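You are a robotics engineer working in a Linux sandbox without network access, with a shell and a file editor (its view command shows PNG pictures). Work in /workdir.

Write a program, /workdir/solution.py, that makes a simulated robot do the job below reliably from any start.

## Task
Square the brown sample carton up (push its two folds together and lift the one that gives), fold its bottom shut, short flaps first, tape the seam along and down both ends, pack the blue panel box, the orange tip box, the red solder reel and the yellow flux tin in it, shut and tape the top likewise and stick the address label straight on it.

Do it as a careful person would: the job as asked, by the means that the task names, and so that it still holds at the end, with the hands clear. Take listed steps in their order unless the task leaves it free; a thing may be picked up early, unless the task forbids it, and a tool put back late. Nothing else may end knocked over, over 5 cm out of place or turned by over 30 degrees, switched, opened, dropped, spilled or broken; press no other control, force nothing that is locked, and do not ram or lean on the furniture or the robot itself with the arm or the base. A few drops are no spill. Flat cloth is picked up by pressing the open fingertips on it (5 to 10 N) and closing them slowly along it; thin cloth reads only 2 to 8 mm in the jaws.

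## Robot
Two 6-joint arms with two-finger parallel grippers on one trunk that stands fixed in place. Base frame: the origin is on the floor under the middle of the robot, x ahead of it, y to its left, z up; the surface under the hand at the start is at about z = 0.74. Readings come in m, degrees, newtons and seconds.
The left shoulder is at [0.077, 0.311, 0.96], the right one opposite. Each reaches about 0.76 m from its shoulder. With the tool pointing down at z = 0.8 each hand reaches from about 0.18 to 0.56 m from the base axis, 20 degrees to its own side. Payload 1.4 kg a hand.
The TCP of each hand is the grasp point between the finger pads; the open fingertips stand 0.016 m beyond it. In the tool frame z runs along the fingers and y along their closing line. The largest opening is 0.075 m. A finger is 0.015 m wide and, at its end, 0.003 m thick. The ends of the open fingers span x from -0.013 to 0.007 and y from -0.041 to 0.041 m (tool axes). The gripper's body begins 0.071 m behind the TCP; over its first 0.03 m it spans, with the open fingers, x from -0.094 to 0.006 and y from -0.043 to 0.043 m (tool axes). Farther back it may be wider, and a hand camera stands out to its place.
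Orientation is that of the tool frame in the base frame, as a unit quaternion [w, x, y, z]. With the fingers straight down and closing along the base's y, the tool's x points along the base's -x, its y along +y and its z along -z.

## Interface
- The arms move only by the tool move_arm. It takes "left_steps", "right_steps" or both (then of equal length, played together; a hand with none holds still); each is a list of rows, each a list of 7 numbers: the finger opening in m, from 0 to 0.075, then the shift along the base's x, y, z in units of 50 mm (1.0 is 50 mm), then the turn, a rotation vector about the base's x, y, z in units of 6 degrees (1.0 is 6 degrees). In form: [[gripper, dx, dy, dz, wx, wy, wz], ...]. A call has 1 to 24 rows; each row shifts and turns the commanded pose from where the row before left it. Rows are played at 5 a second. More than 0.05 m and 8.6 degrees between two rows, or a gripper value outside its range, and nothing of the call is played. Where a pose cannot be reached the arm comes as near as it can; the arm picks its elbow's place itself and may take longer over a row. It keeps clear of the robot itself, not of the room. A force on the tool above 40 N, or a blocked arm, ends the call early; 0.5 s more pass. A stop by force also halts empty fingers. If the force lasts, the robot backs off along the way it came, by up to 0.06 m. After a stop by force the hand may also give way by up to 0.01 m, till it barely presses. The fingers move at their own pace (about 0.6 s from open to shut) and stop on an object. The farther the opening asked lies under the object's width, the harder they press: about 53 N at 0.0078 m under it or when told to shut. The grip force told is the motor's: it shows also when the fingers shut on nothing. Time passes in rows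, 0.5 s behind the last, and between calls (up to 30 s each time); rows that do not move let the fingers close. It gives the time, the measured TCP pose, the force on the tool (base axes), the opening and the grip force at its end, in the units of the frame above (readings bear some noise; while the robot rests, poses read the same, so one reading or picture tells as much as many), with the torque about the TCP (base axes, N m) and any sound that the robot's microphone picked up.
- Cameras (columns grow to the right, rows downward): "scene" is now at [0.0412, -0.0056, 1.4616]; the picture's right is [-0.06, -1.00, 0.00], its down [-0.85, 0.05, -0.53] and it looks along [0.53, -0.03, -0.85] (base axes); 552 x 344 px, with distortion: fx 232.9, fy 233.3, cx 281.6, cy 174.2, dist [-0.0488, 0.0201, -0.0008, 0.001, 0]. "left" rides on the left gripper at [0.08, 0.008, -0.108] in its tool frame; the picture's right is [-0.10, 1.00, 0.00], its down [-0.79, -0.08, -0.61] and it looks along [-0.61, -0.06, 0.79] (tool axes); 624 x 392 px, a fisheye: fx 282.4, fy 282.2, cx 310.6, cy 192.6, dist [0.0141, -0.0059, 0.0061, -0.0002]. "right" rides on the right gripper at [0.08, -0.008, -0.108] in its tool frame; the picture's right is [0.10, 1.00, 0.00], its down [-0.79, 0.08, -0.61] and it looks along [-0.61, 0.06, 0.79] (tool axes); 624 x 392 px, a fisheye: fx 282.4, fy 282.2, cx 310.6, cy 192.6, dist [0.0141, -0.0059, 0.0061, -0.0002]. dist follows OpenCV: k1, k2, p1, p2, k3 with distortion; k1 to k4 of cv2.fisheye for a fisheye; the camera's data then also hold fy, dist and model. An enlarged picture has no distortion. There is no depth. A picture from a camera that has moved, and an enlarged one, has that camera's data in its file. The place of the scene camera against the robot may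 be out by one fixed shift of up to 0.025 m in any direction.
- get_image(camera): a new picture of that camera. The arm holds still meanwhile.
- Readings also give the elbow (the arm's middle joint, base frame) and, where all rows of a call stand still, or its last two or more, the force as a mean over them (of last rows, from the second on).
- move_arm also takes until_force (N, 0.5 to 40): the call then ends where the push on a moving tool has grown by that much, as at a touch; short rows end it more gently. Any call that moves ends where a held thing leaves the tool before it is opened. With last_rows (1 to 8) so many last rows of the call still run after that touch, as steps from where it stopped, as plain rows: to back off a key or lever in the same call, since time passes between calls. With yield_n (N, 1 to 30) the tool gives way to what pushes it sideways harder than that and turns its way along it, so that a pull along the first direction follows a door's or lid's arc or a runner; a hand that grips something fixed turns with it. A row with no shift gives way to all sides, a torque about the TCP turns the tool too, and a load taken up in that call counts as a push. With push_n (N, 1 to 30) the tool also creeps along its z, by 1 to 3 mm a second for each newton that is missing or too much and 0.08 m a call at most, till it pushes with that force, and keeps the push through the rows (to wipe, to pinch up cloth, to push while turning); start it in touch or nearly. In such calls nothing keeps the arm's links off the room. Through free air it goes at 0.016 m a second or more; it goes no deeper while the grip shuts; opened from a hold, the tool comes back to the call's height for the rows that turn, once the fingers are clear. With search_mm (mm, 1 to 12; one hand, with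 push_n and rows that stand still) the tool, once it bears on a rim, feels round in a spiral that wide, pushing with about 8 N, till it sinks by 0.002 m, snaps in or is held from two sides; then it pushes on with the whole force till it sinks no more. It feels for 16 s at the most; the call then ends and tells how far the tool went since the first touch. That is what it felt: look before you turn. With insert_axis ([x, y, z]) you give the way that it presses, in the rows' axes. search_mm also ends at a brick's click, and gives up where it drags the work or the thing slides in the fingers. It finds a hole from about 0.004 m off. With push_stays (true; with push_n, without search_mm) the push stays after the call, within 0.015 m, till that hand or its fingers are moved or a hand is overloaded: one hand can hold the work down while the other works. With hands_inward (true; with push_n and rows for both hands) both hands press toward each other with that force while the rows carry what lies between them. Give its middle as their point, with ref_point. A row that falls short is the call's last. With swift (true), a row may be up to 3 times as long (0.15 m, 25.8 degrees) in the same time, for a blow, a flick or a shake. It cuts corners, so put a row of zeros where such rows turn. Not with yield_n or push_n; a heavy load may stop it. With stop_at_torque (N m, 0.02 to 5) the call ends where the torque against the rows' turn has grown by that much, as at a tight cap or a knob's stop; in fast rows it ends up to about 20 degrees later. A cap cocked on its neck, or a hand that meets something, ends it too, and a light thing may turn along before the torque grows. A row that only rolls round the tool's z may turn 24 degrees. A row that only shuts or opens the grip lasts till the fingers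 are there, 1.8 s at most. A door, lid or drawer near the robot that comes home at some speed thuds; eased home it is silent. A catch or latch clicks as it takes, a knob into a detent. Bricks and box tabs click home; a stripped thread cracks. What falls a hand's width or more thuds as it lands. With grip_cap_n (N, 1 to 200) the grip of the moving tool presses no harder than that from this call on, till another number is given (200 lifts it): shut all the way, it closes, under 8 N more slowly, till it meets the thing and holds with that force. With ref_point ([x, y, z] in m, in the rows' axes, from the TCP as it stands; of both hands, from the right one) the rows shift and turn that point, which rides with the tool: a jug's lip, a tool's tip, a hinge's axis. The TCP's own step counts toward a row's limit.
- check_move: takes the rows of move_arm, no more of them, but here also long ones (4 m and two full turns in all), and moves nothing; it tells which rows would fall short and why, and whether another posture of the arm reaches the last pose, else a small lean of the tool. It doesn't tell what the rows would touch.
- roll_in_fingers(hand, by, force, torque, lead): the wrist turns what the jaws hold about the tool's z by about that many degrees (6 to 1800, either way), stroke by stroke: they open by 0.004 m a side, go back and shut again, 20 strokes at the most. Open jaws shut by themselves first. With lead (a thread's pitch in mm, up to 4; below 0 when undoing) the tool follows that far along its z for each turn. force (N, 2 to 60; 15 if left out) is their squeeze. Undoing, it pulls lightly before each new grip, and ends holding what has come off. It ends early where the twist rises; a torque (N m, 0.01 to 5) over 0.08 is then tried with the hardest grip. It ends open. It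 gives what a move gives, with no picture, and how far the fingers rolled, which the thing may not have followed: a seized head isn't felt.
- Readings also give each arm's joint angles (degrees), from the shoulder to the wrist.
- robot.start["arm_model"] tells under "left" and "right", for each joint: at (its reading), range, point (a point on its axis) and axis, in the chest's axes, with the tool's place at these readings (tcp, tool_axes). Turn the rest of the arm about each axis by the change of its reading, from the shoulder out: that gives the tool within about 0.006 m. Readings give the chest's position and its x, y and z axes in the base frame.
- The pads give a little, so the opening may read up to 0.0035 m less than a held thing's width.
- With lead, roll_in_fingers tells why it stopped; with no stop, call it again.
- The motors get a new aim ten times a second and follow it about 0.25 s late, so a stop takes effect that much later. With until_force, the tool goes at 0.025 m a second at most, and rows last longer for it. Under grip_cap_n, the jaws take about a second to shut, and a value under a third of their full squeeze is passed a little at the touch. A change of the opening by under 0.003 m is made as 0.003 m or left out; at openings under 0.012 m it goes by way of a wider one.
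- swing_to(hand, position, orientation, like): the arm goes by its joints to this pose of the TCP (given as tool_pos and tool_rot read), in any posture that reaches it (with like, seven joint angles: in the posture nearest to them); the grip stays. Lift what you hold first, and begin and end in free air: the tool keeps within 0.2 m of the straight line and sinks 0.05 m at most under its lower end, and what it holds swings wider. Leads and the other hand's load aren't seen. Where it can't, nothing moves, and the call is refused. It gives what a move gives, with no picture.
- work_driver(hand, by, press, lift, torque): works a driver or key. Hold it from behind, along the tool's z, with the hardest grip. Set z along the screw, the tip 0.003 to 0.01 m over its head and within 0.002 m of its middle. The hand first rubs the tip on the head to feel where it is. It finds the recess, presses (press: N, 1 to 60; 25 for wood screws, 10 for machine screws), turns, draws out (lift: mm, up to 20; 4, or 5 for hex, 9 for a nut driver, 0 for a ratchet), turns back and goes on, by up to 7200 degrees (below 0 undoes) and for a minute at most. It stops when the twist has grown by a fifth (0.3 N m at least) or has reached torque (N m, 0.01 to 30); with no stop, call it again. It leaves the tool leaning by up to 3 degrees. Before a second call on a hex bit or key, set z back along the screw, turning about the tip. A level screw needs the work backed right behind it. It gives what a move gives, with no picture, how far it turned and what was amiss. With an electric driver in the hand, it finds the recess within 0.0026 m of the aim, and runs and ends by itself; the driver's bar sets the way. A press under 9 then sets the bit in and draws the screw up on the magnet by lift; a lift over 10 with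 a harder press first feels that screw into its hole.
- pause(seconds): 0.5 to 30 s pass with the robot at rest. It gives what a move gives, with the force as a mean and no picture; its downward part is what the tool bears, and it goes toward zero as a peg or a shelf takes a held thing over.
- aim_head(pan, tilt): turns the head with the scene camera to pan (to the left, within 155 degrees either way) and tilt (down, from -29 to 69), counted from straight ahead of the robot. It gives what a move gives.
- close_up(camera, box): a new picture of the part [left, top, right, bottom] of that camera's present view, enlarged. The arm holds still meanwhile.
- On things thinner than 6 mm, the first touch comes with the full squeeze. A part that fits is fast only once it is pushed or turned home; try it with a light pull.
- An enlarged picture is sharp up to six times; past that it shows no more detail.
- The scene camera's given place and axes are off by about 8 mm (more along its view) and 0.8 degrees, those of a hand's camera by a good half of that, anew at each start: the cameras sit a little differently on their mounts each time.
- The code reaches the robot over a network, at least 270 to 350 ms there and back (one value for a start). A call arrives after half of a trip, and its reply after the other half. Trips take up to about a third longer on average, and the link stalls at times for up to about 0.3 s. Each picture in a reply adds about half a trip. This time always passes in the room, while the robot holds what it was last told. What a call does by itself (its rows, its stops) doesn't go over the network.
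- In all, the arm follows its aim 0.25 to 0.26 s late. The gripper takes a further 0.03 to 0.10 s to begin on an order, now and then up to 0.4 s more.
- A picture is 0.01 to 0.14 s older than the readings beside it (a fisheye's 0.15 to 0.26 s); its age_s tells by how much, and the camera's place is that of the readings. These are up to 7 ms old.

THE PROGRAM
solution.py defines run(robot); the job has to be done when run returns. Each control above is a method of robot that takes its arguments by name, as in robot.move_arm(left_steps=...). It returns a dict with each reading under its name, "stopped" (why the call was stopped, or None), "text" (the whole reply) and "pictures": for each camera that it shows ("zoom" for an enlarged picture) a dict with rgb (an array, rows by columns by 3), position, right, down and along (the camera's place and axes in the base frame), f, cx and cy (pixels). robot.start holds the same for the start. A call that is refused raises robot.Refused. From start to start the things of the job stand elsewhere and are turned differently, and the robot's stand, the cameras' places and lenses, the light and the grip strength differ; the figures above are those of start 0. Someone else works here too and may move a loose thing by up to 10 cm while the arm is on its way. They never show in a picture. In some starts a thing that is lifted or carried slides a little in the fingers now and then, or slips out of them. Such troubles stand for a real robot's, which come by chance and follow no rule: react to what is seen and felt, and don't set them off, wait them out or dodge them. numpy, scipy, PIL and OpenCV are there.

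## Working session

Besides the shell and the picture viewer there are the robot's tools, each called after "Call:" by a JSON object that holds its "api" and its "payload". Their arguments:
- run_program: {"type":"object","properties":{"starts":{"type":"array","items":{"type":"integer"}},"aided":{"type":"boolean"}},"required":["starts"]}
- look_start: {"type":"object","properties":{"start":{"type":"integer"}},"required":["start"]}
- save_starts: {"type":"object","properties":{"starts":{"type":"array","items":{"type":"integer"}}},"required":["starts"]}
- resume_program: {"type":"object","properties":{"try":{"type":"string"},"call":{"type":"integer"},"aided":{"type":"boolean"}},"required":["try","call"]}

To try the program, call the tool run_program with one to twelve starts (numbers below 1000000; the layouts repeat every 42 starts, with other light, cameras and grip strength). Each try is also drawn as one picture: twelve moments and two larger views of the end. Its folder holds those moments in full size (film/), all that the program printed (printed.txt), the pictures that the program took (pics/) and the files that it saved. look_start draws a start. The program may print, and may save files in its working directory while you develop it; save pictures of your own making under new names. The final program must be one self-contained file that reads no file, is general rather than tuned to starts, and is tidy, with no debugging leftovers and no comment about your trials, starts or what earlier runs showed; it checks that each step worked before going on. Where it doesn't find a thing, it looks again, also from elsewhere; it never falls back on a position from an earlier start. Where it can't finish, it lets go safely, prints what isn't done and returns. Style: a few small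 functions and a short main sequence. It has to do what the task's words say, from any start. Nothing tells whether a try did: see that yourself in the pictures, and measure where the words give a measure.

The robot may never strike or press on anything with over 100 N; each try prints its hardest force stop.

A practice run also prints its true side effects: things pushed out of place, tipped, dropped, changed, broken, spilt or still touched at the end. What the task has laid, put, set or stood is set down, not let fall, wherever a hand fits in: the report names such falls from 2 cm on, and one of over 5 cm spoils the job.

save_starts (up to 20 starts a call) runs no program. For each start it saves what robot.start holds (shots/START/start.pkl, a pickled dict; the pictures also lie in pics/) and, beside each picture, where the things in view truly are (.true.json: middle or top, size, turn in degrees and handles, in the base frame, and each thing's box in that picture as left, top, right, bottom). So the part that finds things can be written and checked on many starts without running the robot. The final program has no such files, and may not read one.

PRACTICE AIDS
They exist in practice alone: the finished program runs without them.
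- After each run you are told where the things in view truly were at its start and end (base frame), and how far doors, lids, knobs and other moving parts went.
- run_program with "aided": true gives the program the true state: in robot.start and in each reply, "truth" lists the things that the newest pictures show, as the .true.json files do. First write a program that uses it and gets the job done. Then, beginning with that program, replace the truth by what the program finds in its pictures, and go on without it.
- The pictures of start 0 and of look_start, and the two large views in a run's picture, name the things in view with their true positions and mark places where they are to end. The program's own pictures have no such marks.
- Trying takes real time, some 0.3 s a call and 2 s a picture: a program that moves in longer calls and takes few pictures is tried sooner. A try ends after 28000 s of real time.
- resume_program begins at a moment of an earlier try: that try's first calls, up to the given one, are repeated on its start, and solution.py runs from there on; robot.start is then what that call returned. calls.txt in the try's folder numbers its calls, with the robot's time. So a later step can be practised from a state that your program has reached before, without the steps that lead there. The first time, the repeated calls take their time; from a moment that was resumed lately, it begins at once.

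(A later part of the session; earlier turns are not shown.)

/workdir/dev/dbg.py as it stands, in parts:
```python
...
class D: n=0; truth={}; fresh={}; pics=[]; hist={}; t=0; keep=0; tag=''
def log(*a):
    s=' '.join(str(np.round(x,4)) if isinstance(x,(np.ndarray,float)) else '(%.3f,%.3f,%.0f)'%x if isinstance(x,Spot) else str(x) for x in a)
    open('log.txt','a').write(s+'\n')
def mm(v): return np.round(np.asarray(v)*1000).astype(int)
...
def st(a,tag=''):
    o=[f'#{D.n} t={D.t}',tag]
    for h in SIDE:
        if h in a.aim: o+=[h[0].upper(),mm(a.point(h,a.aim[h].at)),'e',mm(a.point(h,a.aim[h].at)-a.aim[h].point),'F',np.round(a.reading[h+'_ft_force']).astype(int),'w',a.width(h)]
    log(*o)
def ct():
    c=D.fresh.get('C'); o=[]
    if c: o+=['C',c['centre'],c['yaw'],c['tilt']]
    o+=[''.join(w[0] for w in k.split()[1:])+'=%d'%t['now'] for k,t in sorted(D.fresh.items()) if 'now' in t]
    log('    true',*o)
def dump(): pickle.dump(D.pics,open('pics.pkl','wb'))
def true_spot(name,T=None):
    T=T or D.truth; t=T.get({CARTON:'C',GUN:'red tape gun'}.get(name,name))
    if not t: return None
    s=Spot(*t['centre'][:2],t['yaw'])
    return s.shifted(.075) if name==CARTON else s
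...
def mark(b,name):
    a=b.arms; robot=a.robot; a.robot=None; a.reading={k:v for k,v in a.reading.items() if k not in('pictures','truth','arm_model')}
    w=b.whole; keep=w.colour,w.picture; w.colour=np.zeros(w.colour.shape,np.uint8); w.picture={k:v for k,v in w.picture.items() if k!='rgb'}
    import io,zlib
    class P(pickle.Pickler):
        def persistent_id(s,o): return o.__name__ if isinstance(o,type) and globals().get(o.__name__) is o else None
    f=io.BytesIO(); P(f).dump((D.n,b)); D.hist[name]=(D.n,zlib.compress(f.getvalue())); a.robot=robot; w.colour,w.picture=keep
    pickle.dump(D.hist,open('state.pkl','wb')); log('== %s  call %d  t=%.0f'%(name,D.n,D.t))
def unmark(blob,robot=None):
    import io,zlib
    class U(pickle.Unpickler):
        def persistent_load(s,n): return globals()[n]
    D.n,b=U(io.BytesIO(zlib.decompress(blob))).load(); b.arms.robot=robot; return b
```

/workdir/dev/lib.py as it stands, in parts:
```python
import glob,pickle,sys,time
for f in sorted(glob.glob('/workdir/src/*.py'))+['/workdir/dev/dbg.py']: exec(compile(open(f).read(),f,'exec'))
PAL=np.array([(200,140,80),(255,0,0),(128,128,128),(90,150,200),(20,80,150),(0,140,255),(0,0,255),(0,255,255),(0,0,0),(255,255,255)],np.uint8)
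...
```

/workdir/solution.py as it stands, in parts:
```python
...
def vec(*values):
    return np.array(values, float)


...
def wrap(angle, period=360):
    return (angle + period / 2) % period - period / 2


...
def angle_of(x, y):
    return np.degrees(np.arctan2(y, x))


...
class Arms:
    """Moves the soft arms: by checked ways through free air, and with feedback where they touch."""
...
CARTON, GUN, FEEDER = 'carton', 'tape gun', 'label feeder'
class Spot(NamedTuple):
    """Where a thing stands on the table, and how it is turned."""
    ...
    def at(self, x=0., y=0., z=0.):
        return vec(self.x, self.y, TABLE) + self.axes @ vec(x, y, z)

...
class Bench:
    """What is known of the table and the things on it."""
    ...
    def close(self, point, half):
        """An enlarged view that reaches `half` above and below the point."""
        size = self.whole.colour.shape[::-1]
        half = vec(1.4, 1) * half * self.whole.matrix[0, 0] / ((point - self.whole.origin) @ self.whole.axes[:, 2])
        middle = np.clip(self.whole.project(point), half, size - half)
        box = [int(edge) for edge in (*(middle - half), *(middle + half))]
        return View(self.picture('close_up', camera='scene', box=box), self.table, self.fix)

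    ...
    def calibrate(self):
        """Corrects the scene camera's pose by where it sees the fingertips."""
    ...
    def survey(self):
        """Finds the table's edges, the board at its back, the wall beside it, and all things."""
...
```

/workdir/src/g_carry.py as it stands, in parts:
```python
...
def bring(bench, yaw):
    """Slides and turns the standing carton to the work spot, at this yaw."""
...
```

View /workdir/start0/pics/000_scene.png

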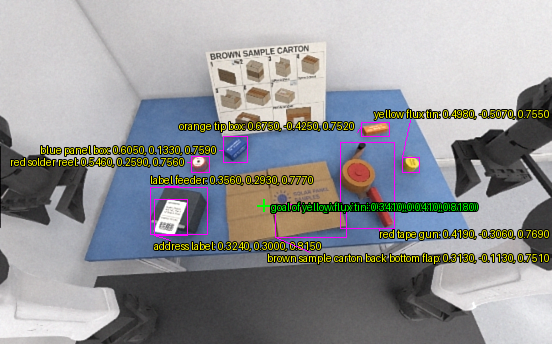

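```bash
cd /workdir && python3 - <<'EOF'
s=open('dev/dbg.py').read()
s=s.replace("    import io,zlib\n    class P(","    det=b.__dict__.pop('detail',None)\n    import io,zlib\n    class P(")
s=s.replace("a.robot=robot; w.colour,w.picture=keep","a.robot=robot; w.colour,w.picture=keep; b.detail=det")
s+='''def carton_truth(b):
    T=D.fresh; k=b.kinds[CARTON]; c=T.get('C')
    if not c: return None
    if isinstance(k,Flat): return true_spot(CARTON,T)
    if isinstance(k,Tube): return Spot(*c['centre'][:2],c['yaw'])
    t=T.get('C inside')
    if 'C left wall' in T and 'C right wall' in T:
        l,r=vec(*T['C left wall']['centre']),vec(*T['C right wall']['centre']); return Spot(*((l+r)/2)[:2],angle_of(*(r-l)[:2]))
    if t: return Spot(*t['top'][:2],t['yaw'])
_find=Bench.find
def find(b,name):
    s=_find(b,name); t=carton_truth(b) if name==CARTON else true_spot(name,D.fresh); p=b.kinds[name].period
    o=['#%d t=%.0f'%(D.n,D.t),'find',name.split()[-1],'(%.3f,%.3f,%.0f,%.0f)'%s]
    if t: o+=['err %d,%d,%d'%(*mm(s.at()-t.at())[:2],wrap(s.yaw-t.yaw,p) if p else 0)]
    if name==CARTON and D.fresh: o+=['tilt',D.fresh.get('C',{}).get('tilt')]+[''.join(w[0] for w in k.split()[1:])+'=%d'%t['now'] for k,t in sorted(D.fresh.items()) if 'now' in t]
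    log(*o); return s
Bench.find=find
_together=together
def together(way,*a,**k):
    r=_together(way,*a,**k)
    if r[1]<.4 and 'at_folds' not in way.__qualname__: log('  low comfort',way.__qualname__.split('.')[0],'%.2f'%r[1])
    return r
def peek(b,tag='',point=None,half=.19):
    b.close(b.spots[CARTON].at(z=.1) if point is None else point,half); st(b.arms,tag); ct()
RESUME=None
def steps(robot,STEPS):
    import base64
    t=time.time(); b=None; names=[n for n,_ in STEPS]
    try:
        if RESUME:
            b=unmark(base64.b64decode(RESUME[1]),robot); b.arms.reading={**b.arms.reading,**robot.start}; STEPS=STEPS[names.index(RESUME[0])+1:] if RESUME[0] in names else STEPS
        else: b=Bench(Arms(robot)); b.calibrate(); b.survey(); log(b.fix,'edges',mm([b.near,b.back,b.left,b.right])); mark(b,'survey')
        for name,f in STEPS:
            D.tag=name; f(b); mark(b,name)
    except Exception: log(traceback.format_exc()[-700:])
    log('real %.0f sim %.0f calls %d'%(time.time()-t,D.t,D.n)); dump()
'''
open('dev/dbg.py','w').write(s)
EOF
cat > dev/x3.py <<'EOF'
def run(robot):
    D.keep=1
    steps(robot,[('square',square_up),('stand',stand_up),('bring',lambda b: bring(b,-90))])
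EOF
cat > dev/res <<'EOF'
#!/bin/bash
# res <try dir prefix> <mark> <runner files...>: solution.py that goes on from that mark
cd /workdir; R=$(ls -d runs/$1* | head -1); M=$2; shift; shift
python3 - $R $M <<'PY'
import sys,pickle,base64
n,blob=pickle.load(open(sys.argv[1]+'/state.pkl','rb'))[sys.argv[2]]
open('dev/_state.py','w').write('RESUME=%r\n'%((sys.argv[2],base64.b64encode(blob).decode()),)); print(sys.argv[1],'call',n)
PY
dev/mk dev/dbg.py dev/_state.py "$@"
EOF
chmod +x dev/res; dev/mk dev/dbg.py dev/x3.py
```

```text
12:21:59
```

Call:
{"api": "run_program", "payload": {"starts": [0,1,8], "aided": true}}

```text
start 0: the program ran to its end; ended at 289 s after 137 calls; force stops 0; side effects: none; picture: runs/047_start0/film.png
truly, at the start (base frame, m): brown sample carton middle [0.383, 0.045, 0.742], turned -84.0 degrees; blue panel box middle [0.605, 0.133, 0.759], turned -42.0 degrees; brown sample carton inside top [0.341, 0.041, 0.818], turned -84.0 degrees; orange tip box middle [0.675, -0.425, 0.752], turned 100.0 degrees; red solder reel middle [0.546, 0.259, 0.756], turned 84.0 degrees; yellow flux tin middle [0.498, -0.507, 0.755], turned 174.0 degrees; address label middle [0.324, 0.3, 0.815], turned -103.0 degrees; label feeder middle [0.356, 0.293, 0.777], turned -103.0 degrees; red tape gun middle [0.419, -0.306, 0.769], turned 10.0 degrees; brown sample carton right bottom flap middle [0.32, -0.148, 0.744], turned to -0.0 degrees (shut 90.0, open 0.0); brown sample carton back bottom flap middle [0.313, -0.113, 0.751], turned to 0.0 degrees (shut 90.0, open 0.0); brown sample carton right wall middle [0.402, -0.139, 0.744], turned to 2.0 degrees (shut 90.0, open 0.0)
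truly, at the end (base frame, m): brown sample carton middle [0.374, 0.089, 0.742], turned -109.0 degrees; blue panel box middle [0.605, 0.133, 0.759], turned -42.0 degrees; brown sample carton inside top [0.334, 0.103, 0.818], turned -109.0 degrees; orange tip box middle [0.675, -0.425, 0.752], turned 100.0 degrees; red solder reel middle [0.546, 0.259, 0.756], turned 84.0 degrees; yellow flux tin middle [0.498, -0.507, 0.755], turned 174.0 degrees; address label middle [0.324, 0.3, 0.815], turned -103.0 degrees; label feeder middle [0.356, 0.293, 0.777], turned -103.0 degrees; brown sample carton left wall middle [0.386, 0.123, 0.755], turned to 7.3 degrees (shut 90.0, open 0.0); brown sample carton left top flap middle [0.464, 0.096, 0.755], turned to 0.0 degrees (shut 90.0, open 0.0); brown sample carton left bottom flap middle [0.308, 0.15, 0.755], turned to 0.0 degrees (shut 90.0, open 0.0); brown sample carton front top flap middle [0.456, 0.061, 0.742], turned to 0.2 degrees (shut 90.0, open 0.0); brown sample carton front bottom flap middle [0.292, 0.117, 0.742], turned to 0.2 degrees (shut 90.0, open 0.0); brown sample carton right wall middle [0.314, -0.086, 0.751], turned to 7.3 degrees (shut 90.0, open 0.0); brown sample carton back wall middle [0.326, -0.052, 0.765], turned to 172.7 degrees (shut 90.0, open 0.0); brown sample carton right bottom flap middle [0.236, -0.059, 0.751], turned to -0.1 degrees (shut 90.0, open 0.0)
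truly, parts that move: brown sample carton right bottom flap turns from 90 (shut) to 0 (open) degrees: -0 at the start, -0.2 to -0 on the way, -0.1 at the end; brown sample carton back bottom flap turns from 90 (shut) to 0 (open) degrees: 0 at the start, 0 to 0 on the way, 0 at the end; brown sample carton right wall turns from 90 (shut) to 0 (open) degrees: 2 at the start, 2 to 53.9 on the way, 7.3 at the end; brown sample carton left bottom flap turns from 90 (shut) to 0 (open) degrees: 0 at the start, 0 to 0 on the way, 0 at the end; brown sample carton left wall turns from 90 (shut) to 0 (open) degrees: 2 at the start, 2 to 53.9 on the way, 7.3 at the end; brown sample carton back wall turns from 90 (shut) to 0 (open) degrees: 178 at the start, 126.1 to 178 on the way, 172.7 at the end; brown sample carton front bottom flap turns from 90 (shut) to 0 (open) degrees: 0 at the start, 0 to 0.2 on the way, 0.2 at the end; brown sample carton left top flap turns from 90 (shut) to 0 (open) degrees: 0 at the start, 0 to 0 on the way, 0 at the end

start 1: the program ran to its end; ended at 350 s after 150 calls; force stops 1, the hardest at 40 N; side effects: none; picture: runs/047_start1/film.png
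truly, at the start (base frame, m): blue panel box middle [0.692, 0.183, 0.759], turned -10.0 degrees; brown sample carton inside top [0.463, 0.144, 0.818], turned -92.0 degrees; orange tip box middle [0.599, -0.431, 0.752], turned -138.0 degrees; red solder reel middle [0.619, 0.311, 0.756], turned 157.0 degrees; yellow flux tin middle [0.443, -0.392, 0.755], turned 170.0 degrees; address label middle [0.448, 0.335, 0.815], turned -90.0 degrees; brown sample carton back bottom flap middle [0.414, -0.005, 0.751], turned to 0.0 degrees (shut 90.0, open 0.0); brown sample carton back wall middle [0.501, -0.007, 0.751], turned to 178.0 degrees (shut 90.0, open 0.0); brown sample carton front bottom flap middle [0.419, 0.145, 0.742], turned to 0.0 degrees (shut 90.0, open 0.0); brown sample carton left bottom flap middle [0.424, 0.18, 0.748], turned to 0.0 degrees (shut 90.0, open 0.0); label feeder middle [0.481, 0.335, 0.777], turned -90.0 degrees; brown sample carton back top flap middle [0.587, -0.01, 0.751], turned to 0.0 degrees (shut 90.0, open 0.0); red tape gun middle [0.519, -0.256, 0.769], turned 10.0 degrees; brown sample carton left wall middle [0.506, 0.178, 0.748], turned to 2.0 degrees (shut 90.0, open 0.0); brown sample carton front top flap middle [0.592, 0.14, 0.742], turned to 0.0 degrees (shut 90.0, open 0.0)
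truly, at the end (base frame, m): blue panel box middle [0.692, 0.183, 0.759], turned -10.0 degrees; brown sample carton inside top [0.432, 0.088, 0.819], turned -114.0 degrees; orange tip box middle [0.599, -0.431, 0.752], turned -138.0 degrees; red solder reel middle [0.619, 0.311, 0.756], turned 157.0 degrees; yellow flux tin middle [0.443, -0.392, 0.755], turned 170.0 degrees; address label middle [0.448, 0.335, 0.815], turned -90.0 degrees; brown sample carton left wall middle [0.485, 0.103, 0.748], turned to 2.0 degrees (shut 90.0, open 0.0); brown sample carton left top flap middle [0.56, 0.069, 0.749], turned to -1.0 degrees (shut 90.0, open 0.0); brown sample carton left bottom flap middle [0.41, 0.137, 0.748], turned to 0.5 degrees (shut 90.0, open 0.0); label feeder middle [0.481, 0.335, 0.777], turned -90.0 degrees; brown sample carton front top flap middle [0.549, 0.036, 0.742], turned to 1.0 degrees (shut 90.0, open 0.0); brown sample carton front bottom flap middle [0.392, 0.107, 0.742], turned to -0.3 degrees (shut 90.0, open 0.0); brown sample carton right wall middle [0.394, -0.098, 0.744], turned to 2.0 degrees (shut 90.0, open 0.0); brown sample carton right bottom flap middle [0.319, -0.064, 0.744], turned to -0.4 degrees (shut 90.0, open 0.0); brown sample carton back wall middle [0.409, -0.066, 0.751], turned to 178.0 degrees (shut 90.0, open 0.0); brown sample carton right top flap middle [0.469, -0.131, 0.744], turned to 0.0 degrees (shut 90.0, open 0.0)
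truly, parts that move: brown sample carton back bottom flap turns from 90 (shut) to 0 (open) degrees: 0 at the start, 0 to 0.8 on the way, 0.8 at the end; brown sample carton back wall turns from 90 (shut) to 0 (open) degrees: 178 at the start, 177.9 to 178 on the way, 178 at the end; brown sample carton front bottom flap turns from 90 (shut) to 0 (open) degrees: 0 at the start, -0.3 to 0.9 on the way, -0.3 at the end; brown sample carton left bottom flap turns from 90 (shut) to 0 (open) degrees: 0 at the start, -0.5 to 0.5 on the way, 0.5 at the end; brown sample carton back top flap turns from 90 (shut) to 0 (open) degrees: 0 at the start, 0 to 0.5 on the way, 0.3 at the end; brown sample carton left wall turns from 90 (shut) to 0 (open) degrees: 2 at the start, 2 to 2.1 on the way, 2 at the end; brown sample carton front top flap turns from 90 (shut) to 0 (open) degrees: 0 at the start, 0 to 1 on the way, 1 at the end; brown sample carton left top flap turns from 90 (shut) to 0 (open) degrees: 0 at the start, -1 to 0.1 on the way, -1 at the end

start 8: the program ran to its end; ended at 319 s after 144 calls; force stops 0; side effects: none; picture: runs/047_start8/film.png
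truly, at the start (base frame, m): blue panel box middle [0.54, 0.332, 0.759], turned -57.0 degrees; brown sample carton inside top [0.267, 0.156, 0.818], turned -106.0 degrees; orange tip box middle [0.258, -0.423, 0.752], turned -114.0 degrees; red solder reel middle [0.389, 0.353, 0.756], turned -101.0 degrees; yellow flux tin middle [0.466, -0.479, 0.755], turned 55.0 degrees; address label middle [0.235, 0.345, 0.815], turned -88.0 degrees; brown sample carton left wall middle [0.317, 0.178, 0.748], turned to 2.0 degrees (shut 90.0, open 0.0); red tape gun middle [0.319, -0.256, 0.769], turned 10.0 degrees; label feeder middle [0.268, 0.346, 0.777], turned -88.0 degrees; brown sample carton left bottom flap middle [0.237, 0.201, 0.748], turned to 0.0 degrees (shut 90.0, open 0.0); brown sample carton left top flap middle [0.396, 0.156, 0.748], turned to 0.0 degrees (shut 90.0, open 0.0); brown sample carton front bottom flap middle [0.224, 0.168, 0.742], turned to 0.0 degrees (shut 90.0, open 0.0); brown sample carton front top flap middle [0.39, 0.121, 0.742], turned to 0.0 degrees (shut 90.0, open 0.0); brown sample carton back wall middle [0.266, 0.0, 0.751], turned to 178.0 degrees (shut 90.0, open 0.0); brown sample carton back bottom flap middle [0.183, 0.024, 0.751], turned to 0.0 degrees (shut 90.0, open 0.0); brown sample carton back top flap middle [0.349, -0.023, 0.751], turned to 0.0 degrees (shut 90.0, open 0.0)
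truly, at the end (base frame, m): brown sample carton middle [0.438, 0.156, 0.742], turned -88.0 degrees; blue panel box middle [0.54, 0.332, 0.759], turned -57.0 degrees; brown sample carton inside top [0.396, 0.154, 0.818], turned -88.0 degrees; orange tip box middle [0.258, -0.423, 0.752], turned -114.0 degrees; red solder reel middle [0.389, 0.353, 0.756], turned -101.0 degrees; yellow flux tin middle [0.466, -0.479, 0.755], turned 55.0 degrees; address label middle [0.235, 0.345, 0.815], turned -88.0 degrees; brown sample carton left wall middle [0.437, 0.193, 0.762], turned to 13.0 degrees (shut 90.0, open 0.0); brown sample carton left bottom flap middle [0.354, 0.191, 0.762], turned to -0.0 degrees (shut 90.0, open 0.0); brown sample carton front bottom flap middle [0.352, 0.153, 0.742], turned to 0.9 degrees (shut 90.0, open 0.0); brown sample carton left top flap middle [0.519, 0.195, 0.762], turned to -0.0 degrees (shut 90.0, open 0.0); red tape gun middle [0.319, -0.256, 0.769], turned 10.0 degrees; brown sample carton front top flap middle [0.524, 0.158, 0.742], turned to 0.9 degrees (shut 90.0, open 0.0); brown sample carton right wall middle [0.443, -0.028, 0.759], turned to 13.0 degrees (shut 90.0, open 0.0); brown sample carton right bottom flap middle [0.361, -0.03, 0.759], turned to -0.0 degrees (shut 90.0, open 0.0); brown sample carton back wall middle [0.442, 0.01, 0.779], turned to 167.0 degrees (shut 90.0, open 0.0)
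truly, parts that move: brown sample carton left wall turns from 90 (shut) to 0 (open) degrees: 2 at the start, 2 to 57.9 on the way, 13 at the end; brown sample carton left bottom flap turns from 90 (shut) to 0 (open) degrees: 0 at the start, 0 to 0 on the way, -0 at the end; brown sample carton left top flap turns from 90 (shut) to 0 (open) degrees: 0 at the start, 0 to 0 on the way, -0 at the end; brown sample carton front bottom flap turns from 90 (shut) to 0 (open) degrees: 0 at the start, 0 to 0.9 on the way, 0.9 at the end; brown sample carton front top flap turns from 90 (shut) to 0 (open) degrees: 0 at the start, 0 to 0.9 on the way, 0.9 at the end; brown sample carton back wall turns from 90 (shut) to 0 (open) degrees: 178 at the start, 122.1 to 178 on the way, 167 at the end; brown sample carton back bottom flap turns from 90 (shut) to 0 (open) degrees: 0 at the start, 0 to 0 on the way, 0 at the end; brown sample carton back top flap turns from 90 (shut) to 0 (open) degrees: 0 at the start, -0.7 to 0 on the way, -0.7 at the end
```

```bash
cd /workdir; for d in runs/047*; do echo $d; cat $d/log.txt | cut -c1-220; done
```

```text
runs/047_start0
#24 t=43 find gun (0.416,-0.298,10,0) err -3,8,0
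#25 t=43 find carton (0.391,-0.027,-84,0) err 0,2,0 tilt 0 bbf=0 bw=178 fbf=0 lbf=0 lw=2 rbf=0 rw=2
#26 t=43 find feeder (0.357,0.292,-103,0) err 1,-1,0
#27 t=43 find box (0.603,0.133,-40,0) err -2,0,2
#28 t=43 find box (0.668,-0.416,-79,0) err -7,9,1
#29 t=43 find reel (0.545,0.259,-90,0) err -1,0,0
#30 t=43 find tin (0.493,-0.497,-90,0) err -5,10,0
[ 0.0204  0.0029 -0.0169 -0.0002  0.0052 -0.0039] edges [ 230  702  567 -609]
== survey  call 30  t=43
#31 t=43 find carton (0.392,-0.027,-84,0) err 1,2,0 tilt 0 bbf=0 bw=178 fbf=0 lbf=0 lw=2 rbf=0 rw=2
#34 t=58 find carton (0.392,-0.028,-84,0) err 1,1,0 tilt 0 bbf=0 btf=0 bw=178 fbf=0 lbf=0 ltf=0 lw=2 rbf=0 rw=2
#37 t=66 find carton (0.358,0.000,-108,0) err 2,5,0 tilt 0 bbf=0 btf=0 bw=178 fbf=0 lbf=0 ltf=0 lw=2 rbf=0 rw=2
#40 t=71 find carton (0.359,-0.001,-108,0) err 3,5,0 tilt 0 bbf=0 btf=0 bw=178 fbf=0 lbf=0 ltf=0 lw=2 rbf=0 rw=2
#42 t=77 find carton (0.354,-0.001,-108,0) err 3,4,0 tilt 0 bbf=0 btf=0 bw=178 fbf=0 lbf=0 ltf=0 lw=2 rbf=0 rw=2
#45 t=85 find carton (0.352,-0.002,-108,0) err 1,3,0 tilt 0 bbf=0 btf=0 bw=178 lbf=0 ltf=0 lw=2 rbf=0 rw=2
#61 t=118 find carton (0.385,0.092,-105,9) err 3,8,0 tilt 0 bw=168 fbf=0 ftf=0 lbf=0 ltf=0 lw=11 rbf=0 rw=11
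#62 t=118 find carton (0.366,0.012,-104,0) err 5,0,1 tilt 0 bw=168 fbf=0 ftf=0 lbf=0 ltf=0 lw=11 rbf=0 rw=11
#65 t=127 find carton (0.367,0.015,-105,0) err 6,3,1 tilt 0 bbf=0 btf=0 bw=168 fbf=0 lbf=0 ltf=0 lw=11 rbf=0 rw=11
#68 t=134 find carton (0.350,0.003,-111,0) err 2,4,0 tilt 0 bbf=0 btf=0 bw=177 fbf=0 lbf=0 ltf=0 lw=2 rbf=0 rw=2
#71 t=142 find carton (0.349,0.001,-111,0) err 1,2,0 tilt 0 bbf=0 btf=0 bw=177 lbf=0 ltf=0 lw=2 rbf=0 rw=2
#87 t=176 find carton (0.385,0.095,-108,6) err 2,6,0 tilt 0 bw=172 fbf=0 ftf=0 lbf=0 ltf=0 lw=7 rbf=0 rw=7
#88 t=176 find carton (0.362,0.018,-107,0) err 2,0,0 tilt 0 bw=172 fbf=0 ftf=0 lbf=0 ltf=0 lw=7 rbf=0 rw=7
#91 t=185 find carton (0.364,0.022,-108,0) err 4,4,0 tilt 0 bbf=0 btf=0 bw=172 fbf=0 lbf=0 ltf=0 lw=7 rbf=0 rw=7
#93 t=192 find carton (0.350,0.005,-111,0) err 2,4,0 tilt 0 bbf=0 btf=0 bw=177 fbf=0 lbf=0 ltf=0 lw=3 rbf=0 rw=3
#96 t=199 find carton (0.349,0.002,-111,0) err 1,1,0 tilt 0 bbf=0 btf=0 bw=177 lbf=0 ltf=0 lw=3 rbf=0 rw=3
#112 t=233 find carton (0.386,0.094,-108,5) err 4,7,0 tilt 0 bw=172 fbf=0 ftf=0 lbf=0 ltf=0 lw=7 rbf=0 rw=7
#113 t=233 find carton (0.361,0.017,-108,0) err 3,1,1 tilt 0 bw=172 fbf=0 ftf=0 lbf=0 ltf=0 lw=7 rbf=0 rw=7
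#116 t=242 find carton (0.362,0.020,-108,0) err 4,4,1 tilt 0 bbf=0 btf=0 bw=172 fbf=0 lbf=0 ltf=0 lw=7 rbf=0 rw=7
#118 t=248 find carton (0.348,0.003,-112,0) err 2,4,0 tilt 0 bbf=0 btf=0 bw=176 fbf=0 lbf=0 ltf=0 lw=3 rbf=0 rw=3
#121 t=255 find carton (0.348,0.003,-111,0) err 2,3,0 tilt 0 bbf=0 btf=0 bw=176 lbf=0 ltf=0 lw=3 rbf=0 rw=3
#137 t=288 find carton (0.374,0.094,-109,7) err 0,5,0 tilt 0 bw=172 fbf=0 ftf=0 lbf=0 ltf=0 lw=7 rbf=0 rw=7
Traceback (most recent call last):
  File "solution.py", line 1162, in steps
    D.tag=name; f(b); mark(b,name)
                ~^^^
  File "solution.py", line 991, in square_up
    raise Trouble('the carton does not open')
<run_path>.Trouble: the carton does not open

real 269 sim 288 calls 137
runs/047_start1
#24 t=47 find gun (0.522,-0.257,10,0) err 3,-1,0
#25 t=47 find carton (0.505,0.065,-90,0) err 2,-3,1 tilt 0 fbf=0 lbf=0 lw=2
#26 t=47 find feeder (0.480,0.333,-90,0) err -1,-2,0
#27 t=47 find box (0.691,0.180,-9,0) err -1,-3,1
#28 t=47 find box (0.602,-0.436,-138,0) err 3,-5,0
#29 t=47 find reel (0.616,0.308,-90,0) err -3,-3,0
#30 t=47 find tin (0.446,-0.396,-90,0) err 3,-4,0
[-0.012   0.0081 -0.0034 -0.0037  0.0154 -0.0084] edges [ 324  812  610 -578]
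== survey  call 30  t=47
#31 t=47 find carton (0.505,0.065,-90,0) tilt None fbf=0 lbf=0 lw=2
#34 t=64 find carton (0.505,0.065,-90,0) tilt None bbf=0 btf=0 bw=178 fbf=0 ftf=0 lbf=0 ltf=0 lw=2
#37 t=75 find carton (0.430,-0.037,-121,0) tilt None bbf=0 btf=0 bw=178 fbf=0 ftf=0 lbf=0 ltf=0 lw=2
#40 t=82 find carton (0.429,-0.039,-121,0) tilt None bbf=0 btf=0 bw=178 fbf=0 ftf=0 lbf=0 ltf=0 lw=2
  ! 45 move_arm ['stopped in row 23 (right hand): the arm was blocked (hand on something outside); the commanded pose is now the measured one']
  ! 47 move_arm ['stopped in row 18 (right hand): the force on the tool passed its limit at 40 N (the readings are from after the stop); the commanded pose is now the measured one']
#57 t=136 find carton (0.506,0.069,-124,4) tilt None bbf=0 btf=0 bw=178 fbf=0 ftf=0 lbf=0 ltf=0 lw=2
#58 t=136 find carton (0.463,0.002,-123,0) tilt None bbf=0 btf=0 bw=178 fbf=0 ftf=0 lbf=0 ltf=0 lw=2 rbf=0
#63 t=148 find carton (0.463,0.004,-123,0) tilt None bbf=0 btf=0 bw=178 fbf=0 ftf=0 lbf=0 ltf=0 lw=2 rbf=0
#66 t=156 find carton (0.427,-0.029,-121,0) tilt None bbf=0 btf=0 bw=178 fbf=0 ftf=0 lbf=0 ltf=0 lw=2 rbf=0
#69 t=164 find carton (0.427,-0.029,-121,0) tilt None bbf=0 btf=0 bw=178 fbf=0 ftf=0 lbf=0 ltf=0 lw=2 rbf=0
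  ! 76 move_arm ['stopped in row 2 (right hand): the arm was blocked (hand on something outside); the commanded pose is now the measured one']
  ! 79 move_arm ['stopped in row 4 (right hand): the arm was blocked; the commanded pose is now the measured one']
#87 t=212 find carton (0.472,0.061,-116,4) tilt None bbf=0 btf=0 bw=178 fbf=0 ftf=0 lbf=0 ltf=0 lw=2
#88 t=212 find carton (0.440,-0.007,-116,0) tilt None bbf=0 btf=0 bw=178 fbf=0 ftf=0 lbf=0 ltf=0 lw=2
#93 t=224 find carton (0.441,-0.005,-116,0) tilt None bbf=0 btf=0 bw=178 fbf=0 ftf=0 lbf=0 ltf=0 lw=2
#96 t=231 find carton (0.426,-0.033,-125,0) tilt None bbf=0 btf=0 bw=178 fbf=0 ftf=0 lbf=0 ltf=0 lw=2
#99 t=235 find carton (0.426,-0.034,-125,0) tilt None bbf=0 btf=0 bw=178 fbf=0 ftf=0 lbf=0 ltf=0 lw=2
#101 t=242 find carton (0.424,-0.027,-117,0) tilt None bbf=0 btf=0 bw=178 fbf=0 ftf=0 lbf=0 ltf=0 lw=2
#104 t=248 find carton (0.424,-0.028,-117,0) tilt None bbf=0 btf=0 bw=178 fbf=0 ftf=0 lbf=0 ltf=0 lw=2
#120 t=283 find carton (0.458,0.053,-118,4) tilt None bbf=0 btf=0 bw=178 fbf=0 ftf=0 lbf=0 ltf=0 lw=2
#121 t=283 find carton (0.425,-0.014,-117,0) tilt None bbf=0 btf=0 bw=178 fbf=0 ftf=0 lbf=0 ltf=0 lw=2
#124 t=291 find carton (0.425,-0.014,-117,0) tilt None bbf=0 btf=0 bw=178 fbf=0 ftf=0 lbf=0 ltf=0 lw=2
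#126 t=297 find carton (0.427,-0.035,-125,0) tilt None bbf=0 btf=0 bw=178 fbf=0 ftf=0 lbf=0 ltf=0 lw=2
#129 t=301 find carton (0.427,-0.035,-125,0) tilt None bbf=0 btf=0 bw=178 fbf=0 ftf=0 lbf=0 ltf=0 lw=2
#131 t=308 find carton (0.426,-0.027,-117,0) tilt None bbf=0 btf=0 bw=178 fbf=0 ftf=0 lbf=0 ltf=0 lw=2
#134 t=314 find carton (0.427,-0.026,-117,0) tilt None bbf=0 btf=0 bw=178 fbf=0 ftf=0 lbf=0 ltf=0 lw=2
#150 t=349 find carton (0.469,0.071,-114,4) tilt None bbf=0 btf=0 bw=178 fbf=0 ftf=1 lbf=0 ltf=-1 lw=2
Traceback (most recent call last):
  File "solution.py", line 1162, in steps
    D.tag=name; f(b); mark(b,name)
                ~^^^
  File "solution.py", line 991, in square_up
    raise Trouble('the carton does not open')
<run_path>.Trouble: the carton does not open

real 305 sim 349 calls 150
runs/047_start8
#24 t=43 find gun (0.319,-0.255,11,0) err 0,1,0
#25 t=43 find carton (0.286,0.072,-104,0) tilt None fbf=0 ftf=0 lbf=0 ltf=0 lw=2 rtf=0
#26 t=43 find feeder (0.264,0.349,-87,0) err -4,3,0
#27 t=43 find box (0.537,0.334,-58,0) err -3,2,0
#28 t=43 find box (0.258,-0.423,-113,0) err 0,0,1
#29 t=43 find reel (0.385,0.355,-90,0) err -4,2,0
#30 t=43 find tin (0.466,-0.478,-90,0) err 0,1,0
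[-0.0219 -0.0042 -0.0036  0.0015  0.0091 -0.0046] edges [ 168  606  621 -571]
== survey  call 30  t=43
#31 t=43 find carton (0.286,0.072,-104,0) tilt None fbf=0 ftf=0 lbf=0 ltf=0 lw=2 rtf=0
#34 t=57 find carton (0.288,0.072,-103,0) tilt None bbf=0 btf=0 bw=178 fbf=0 lbf=0 ltf=0 lw=2 rbf=0 rtf=0 rw=2
#37 t=68 find carton (0.442,0.065,-90,0) err -1,2,1 tilt 0 bbf=0 btf=0 bw=178 fbf=0 lbf=0 lw=2 rbf=0 rtf=0 rw=2
#40 t=75 find carton (0.443,0.065,-90,0) err 0,1,1 tilt 0 bbf=0 bw=178 lbf=0 ltf=0 lw=2 rbf=0 rtf=0 rw=2
#55 t=105 find carton (0.435,0.154,-89,26) err -3,0,0 tilt 0 bw=166 fbf=0 ftf=0 lbf=0 ltf=0 lw=13 rbf=0 rw=13
#58 t=109 find carton (0.436,0.154,-87,16) err -2,0,0 tilt 0 bbf=0 bw=166 lbf=0 ltf=0 lw=13 rbf=0 rtf=0 rw=13
#79 t=172 find carton (0.450,0.002,-83,170) err 12,-154,4 tilt 0 bbf=0 btf=0 bw=167 fbf=0 lw=13 rbf=0 rtf=0 rw=13
== square  call 79  t=172
#82 t=179 find carton (0.450,0.003,-83,167) err 12,-153,5 tilt 0 bbf=0 bw=167 fbf=0 ftf=0 lbf=0 ltf=0 lw=13 rw=13
#86 t=192 find carton (0.396,0.047,-84,2) err -44,-36,3 tilt 0 bw=167 fbf=0 ftf=0 lbf=0 ltf=0 lw=13 rbf=0 rw=13
== stand  call 86  t=192
#89 t=196 find carton (0.370,0.057,-84,-7) err -70,-26,4 tilt 0 bbf=0 bw=167 fbf=0 lbf=0 ltf=0 lw=13 rbf=0 rw=13
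#92 t=199 find carton (0.370,0.057,-83,-6) err -70,-26,5 tilt 0 bbf=0 bw=167 fbf=0 lbf=0 lw=13 rbf=0 rw=13
#96 t=208 find carton (0.368,0.058,-80,-7) err -72,-25,8 tilt 0 bw=167 fbf=0 ftf=0 lbf=0 ltf=0 lw=13 rbf=0 rw=13
#99 t=212 find carton (0.367,0.058,-82,-8) err -73,-25,6 tilt 0 bbf=0 bw=167 fbf=0 lbf=0 lw=13 rbf=0 rw=13
#103 t=222 find carton (0.368,0.059,-82,-8) err -72,-24,6 tilt 0 bw=167 fbf=0 ftf=0 lbf=0 ltf=0 lw=13 rbf=0 rw=13
#106 t=226 find carton (0.368,0.057,-82,-7) err -72,-25,6 tilt 0 bbf=0 bw=167 fbf=0 lbf=0 lw=13 rbf=0 rw=13
#110 t=235 find carton (0.349,0.056,-59,-16) err -91,-27,29 tilt 0 bw=167 fbf=0 ftf=0 lbf=0 ltf=0 lw=13 rbf=0 rw=13
#113 t=242 find carton (0.359,0.054,-59,-28) err -37,-100,28 tilt 0 bbf=0 btf=0 bw=167 fbf=0 lbf=0 rbf=0 rtf=0 rw=13
#117 t=253 find carton (0.351,0.056,-59,-18) err -89,-26,29 tilt 0 bw=167 fbf=0 ftf=0 lbf=0 ltf=0 lw=13 rbf=0 rw=13
#120 t=260 find carton (0.362,0.054,-57,-28) err -34,-100,31 tilt 0 bbf=0 btf=0 bw=167 fbf=0 lbf=0 rbf=0 rtf=0 rw=13
#123 t=263 find carton (0.362,0.054,-56,-28) err -34,-100,31 tilt 0 bbf=0 btf=0 bw=167 fbf=0 lbf=0 rbf=0 rtf=0 rw=13
#127 t=274 find carton (0.361,0.054,-57,-27) err -79,-29,31 tilt 0 bw=167 fbf=0 ftf=0 lbf=0 ltf=0 lw=13 rbf=0 rw=13
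#131 t=285 find carton (0.363,0.053,-57,-30) err -33,-101,31 tilt 0 bbf=0 btf=0 bw=167 fbf=0 lbf=0 rbf=0 rtf=0 rw=13
#135 t=296 find carton (0.349,0.057,-58,-16) err -91,-26,30 tilt 0 bw=167 fbf=0 ftf=0 lbf=0 ltf=0 lw=13 rbf=0 rw=13
#139 t=306 find carton (0.359,0.054,-58,-26) err -37,-100,29 tilt 0 bbf=0 btf=0 bw=167 fbf=0 lbf=0 rbf=0 rtf=0 rw=13
#144 t=318 find carton (0.349,0.056,-58,-17) err -91,-27,30 tilt 0 bw=167 fbf=0 ftf=0 lbf=0 ltf=0 lw=13 rbf=0 rw=13
Traceback (most recent call last):
  File "solution.py", line 1162, in steps
    D.tag=name; f(b); mark(b,name)
                ~^^^
  File "solution.py", line 1167, in <lambda>
    steps(robot,[('square',square_up),('stand',stand_up),('bring',lambda b: bring(b,-90))])
                                                                            ~~~~~^^^^^^^
  File "solution.py", line 1070, in bring
    raise Trouble('the carton does not come to its place')
<run_path>.Trouble: the carton does not come to its place

real 243 sim 318 calls 144
```

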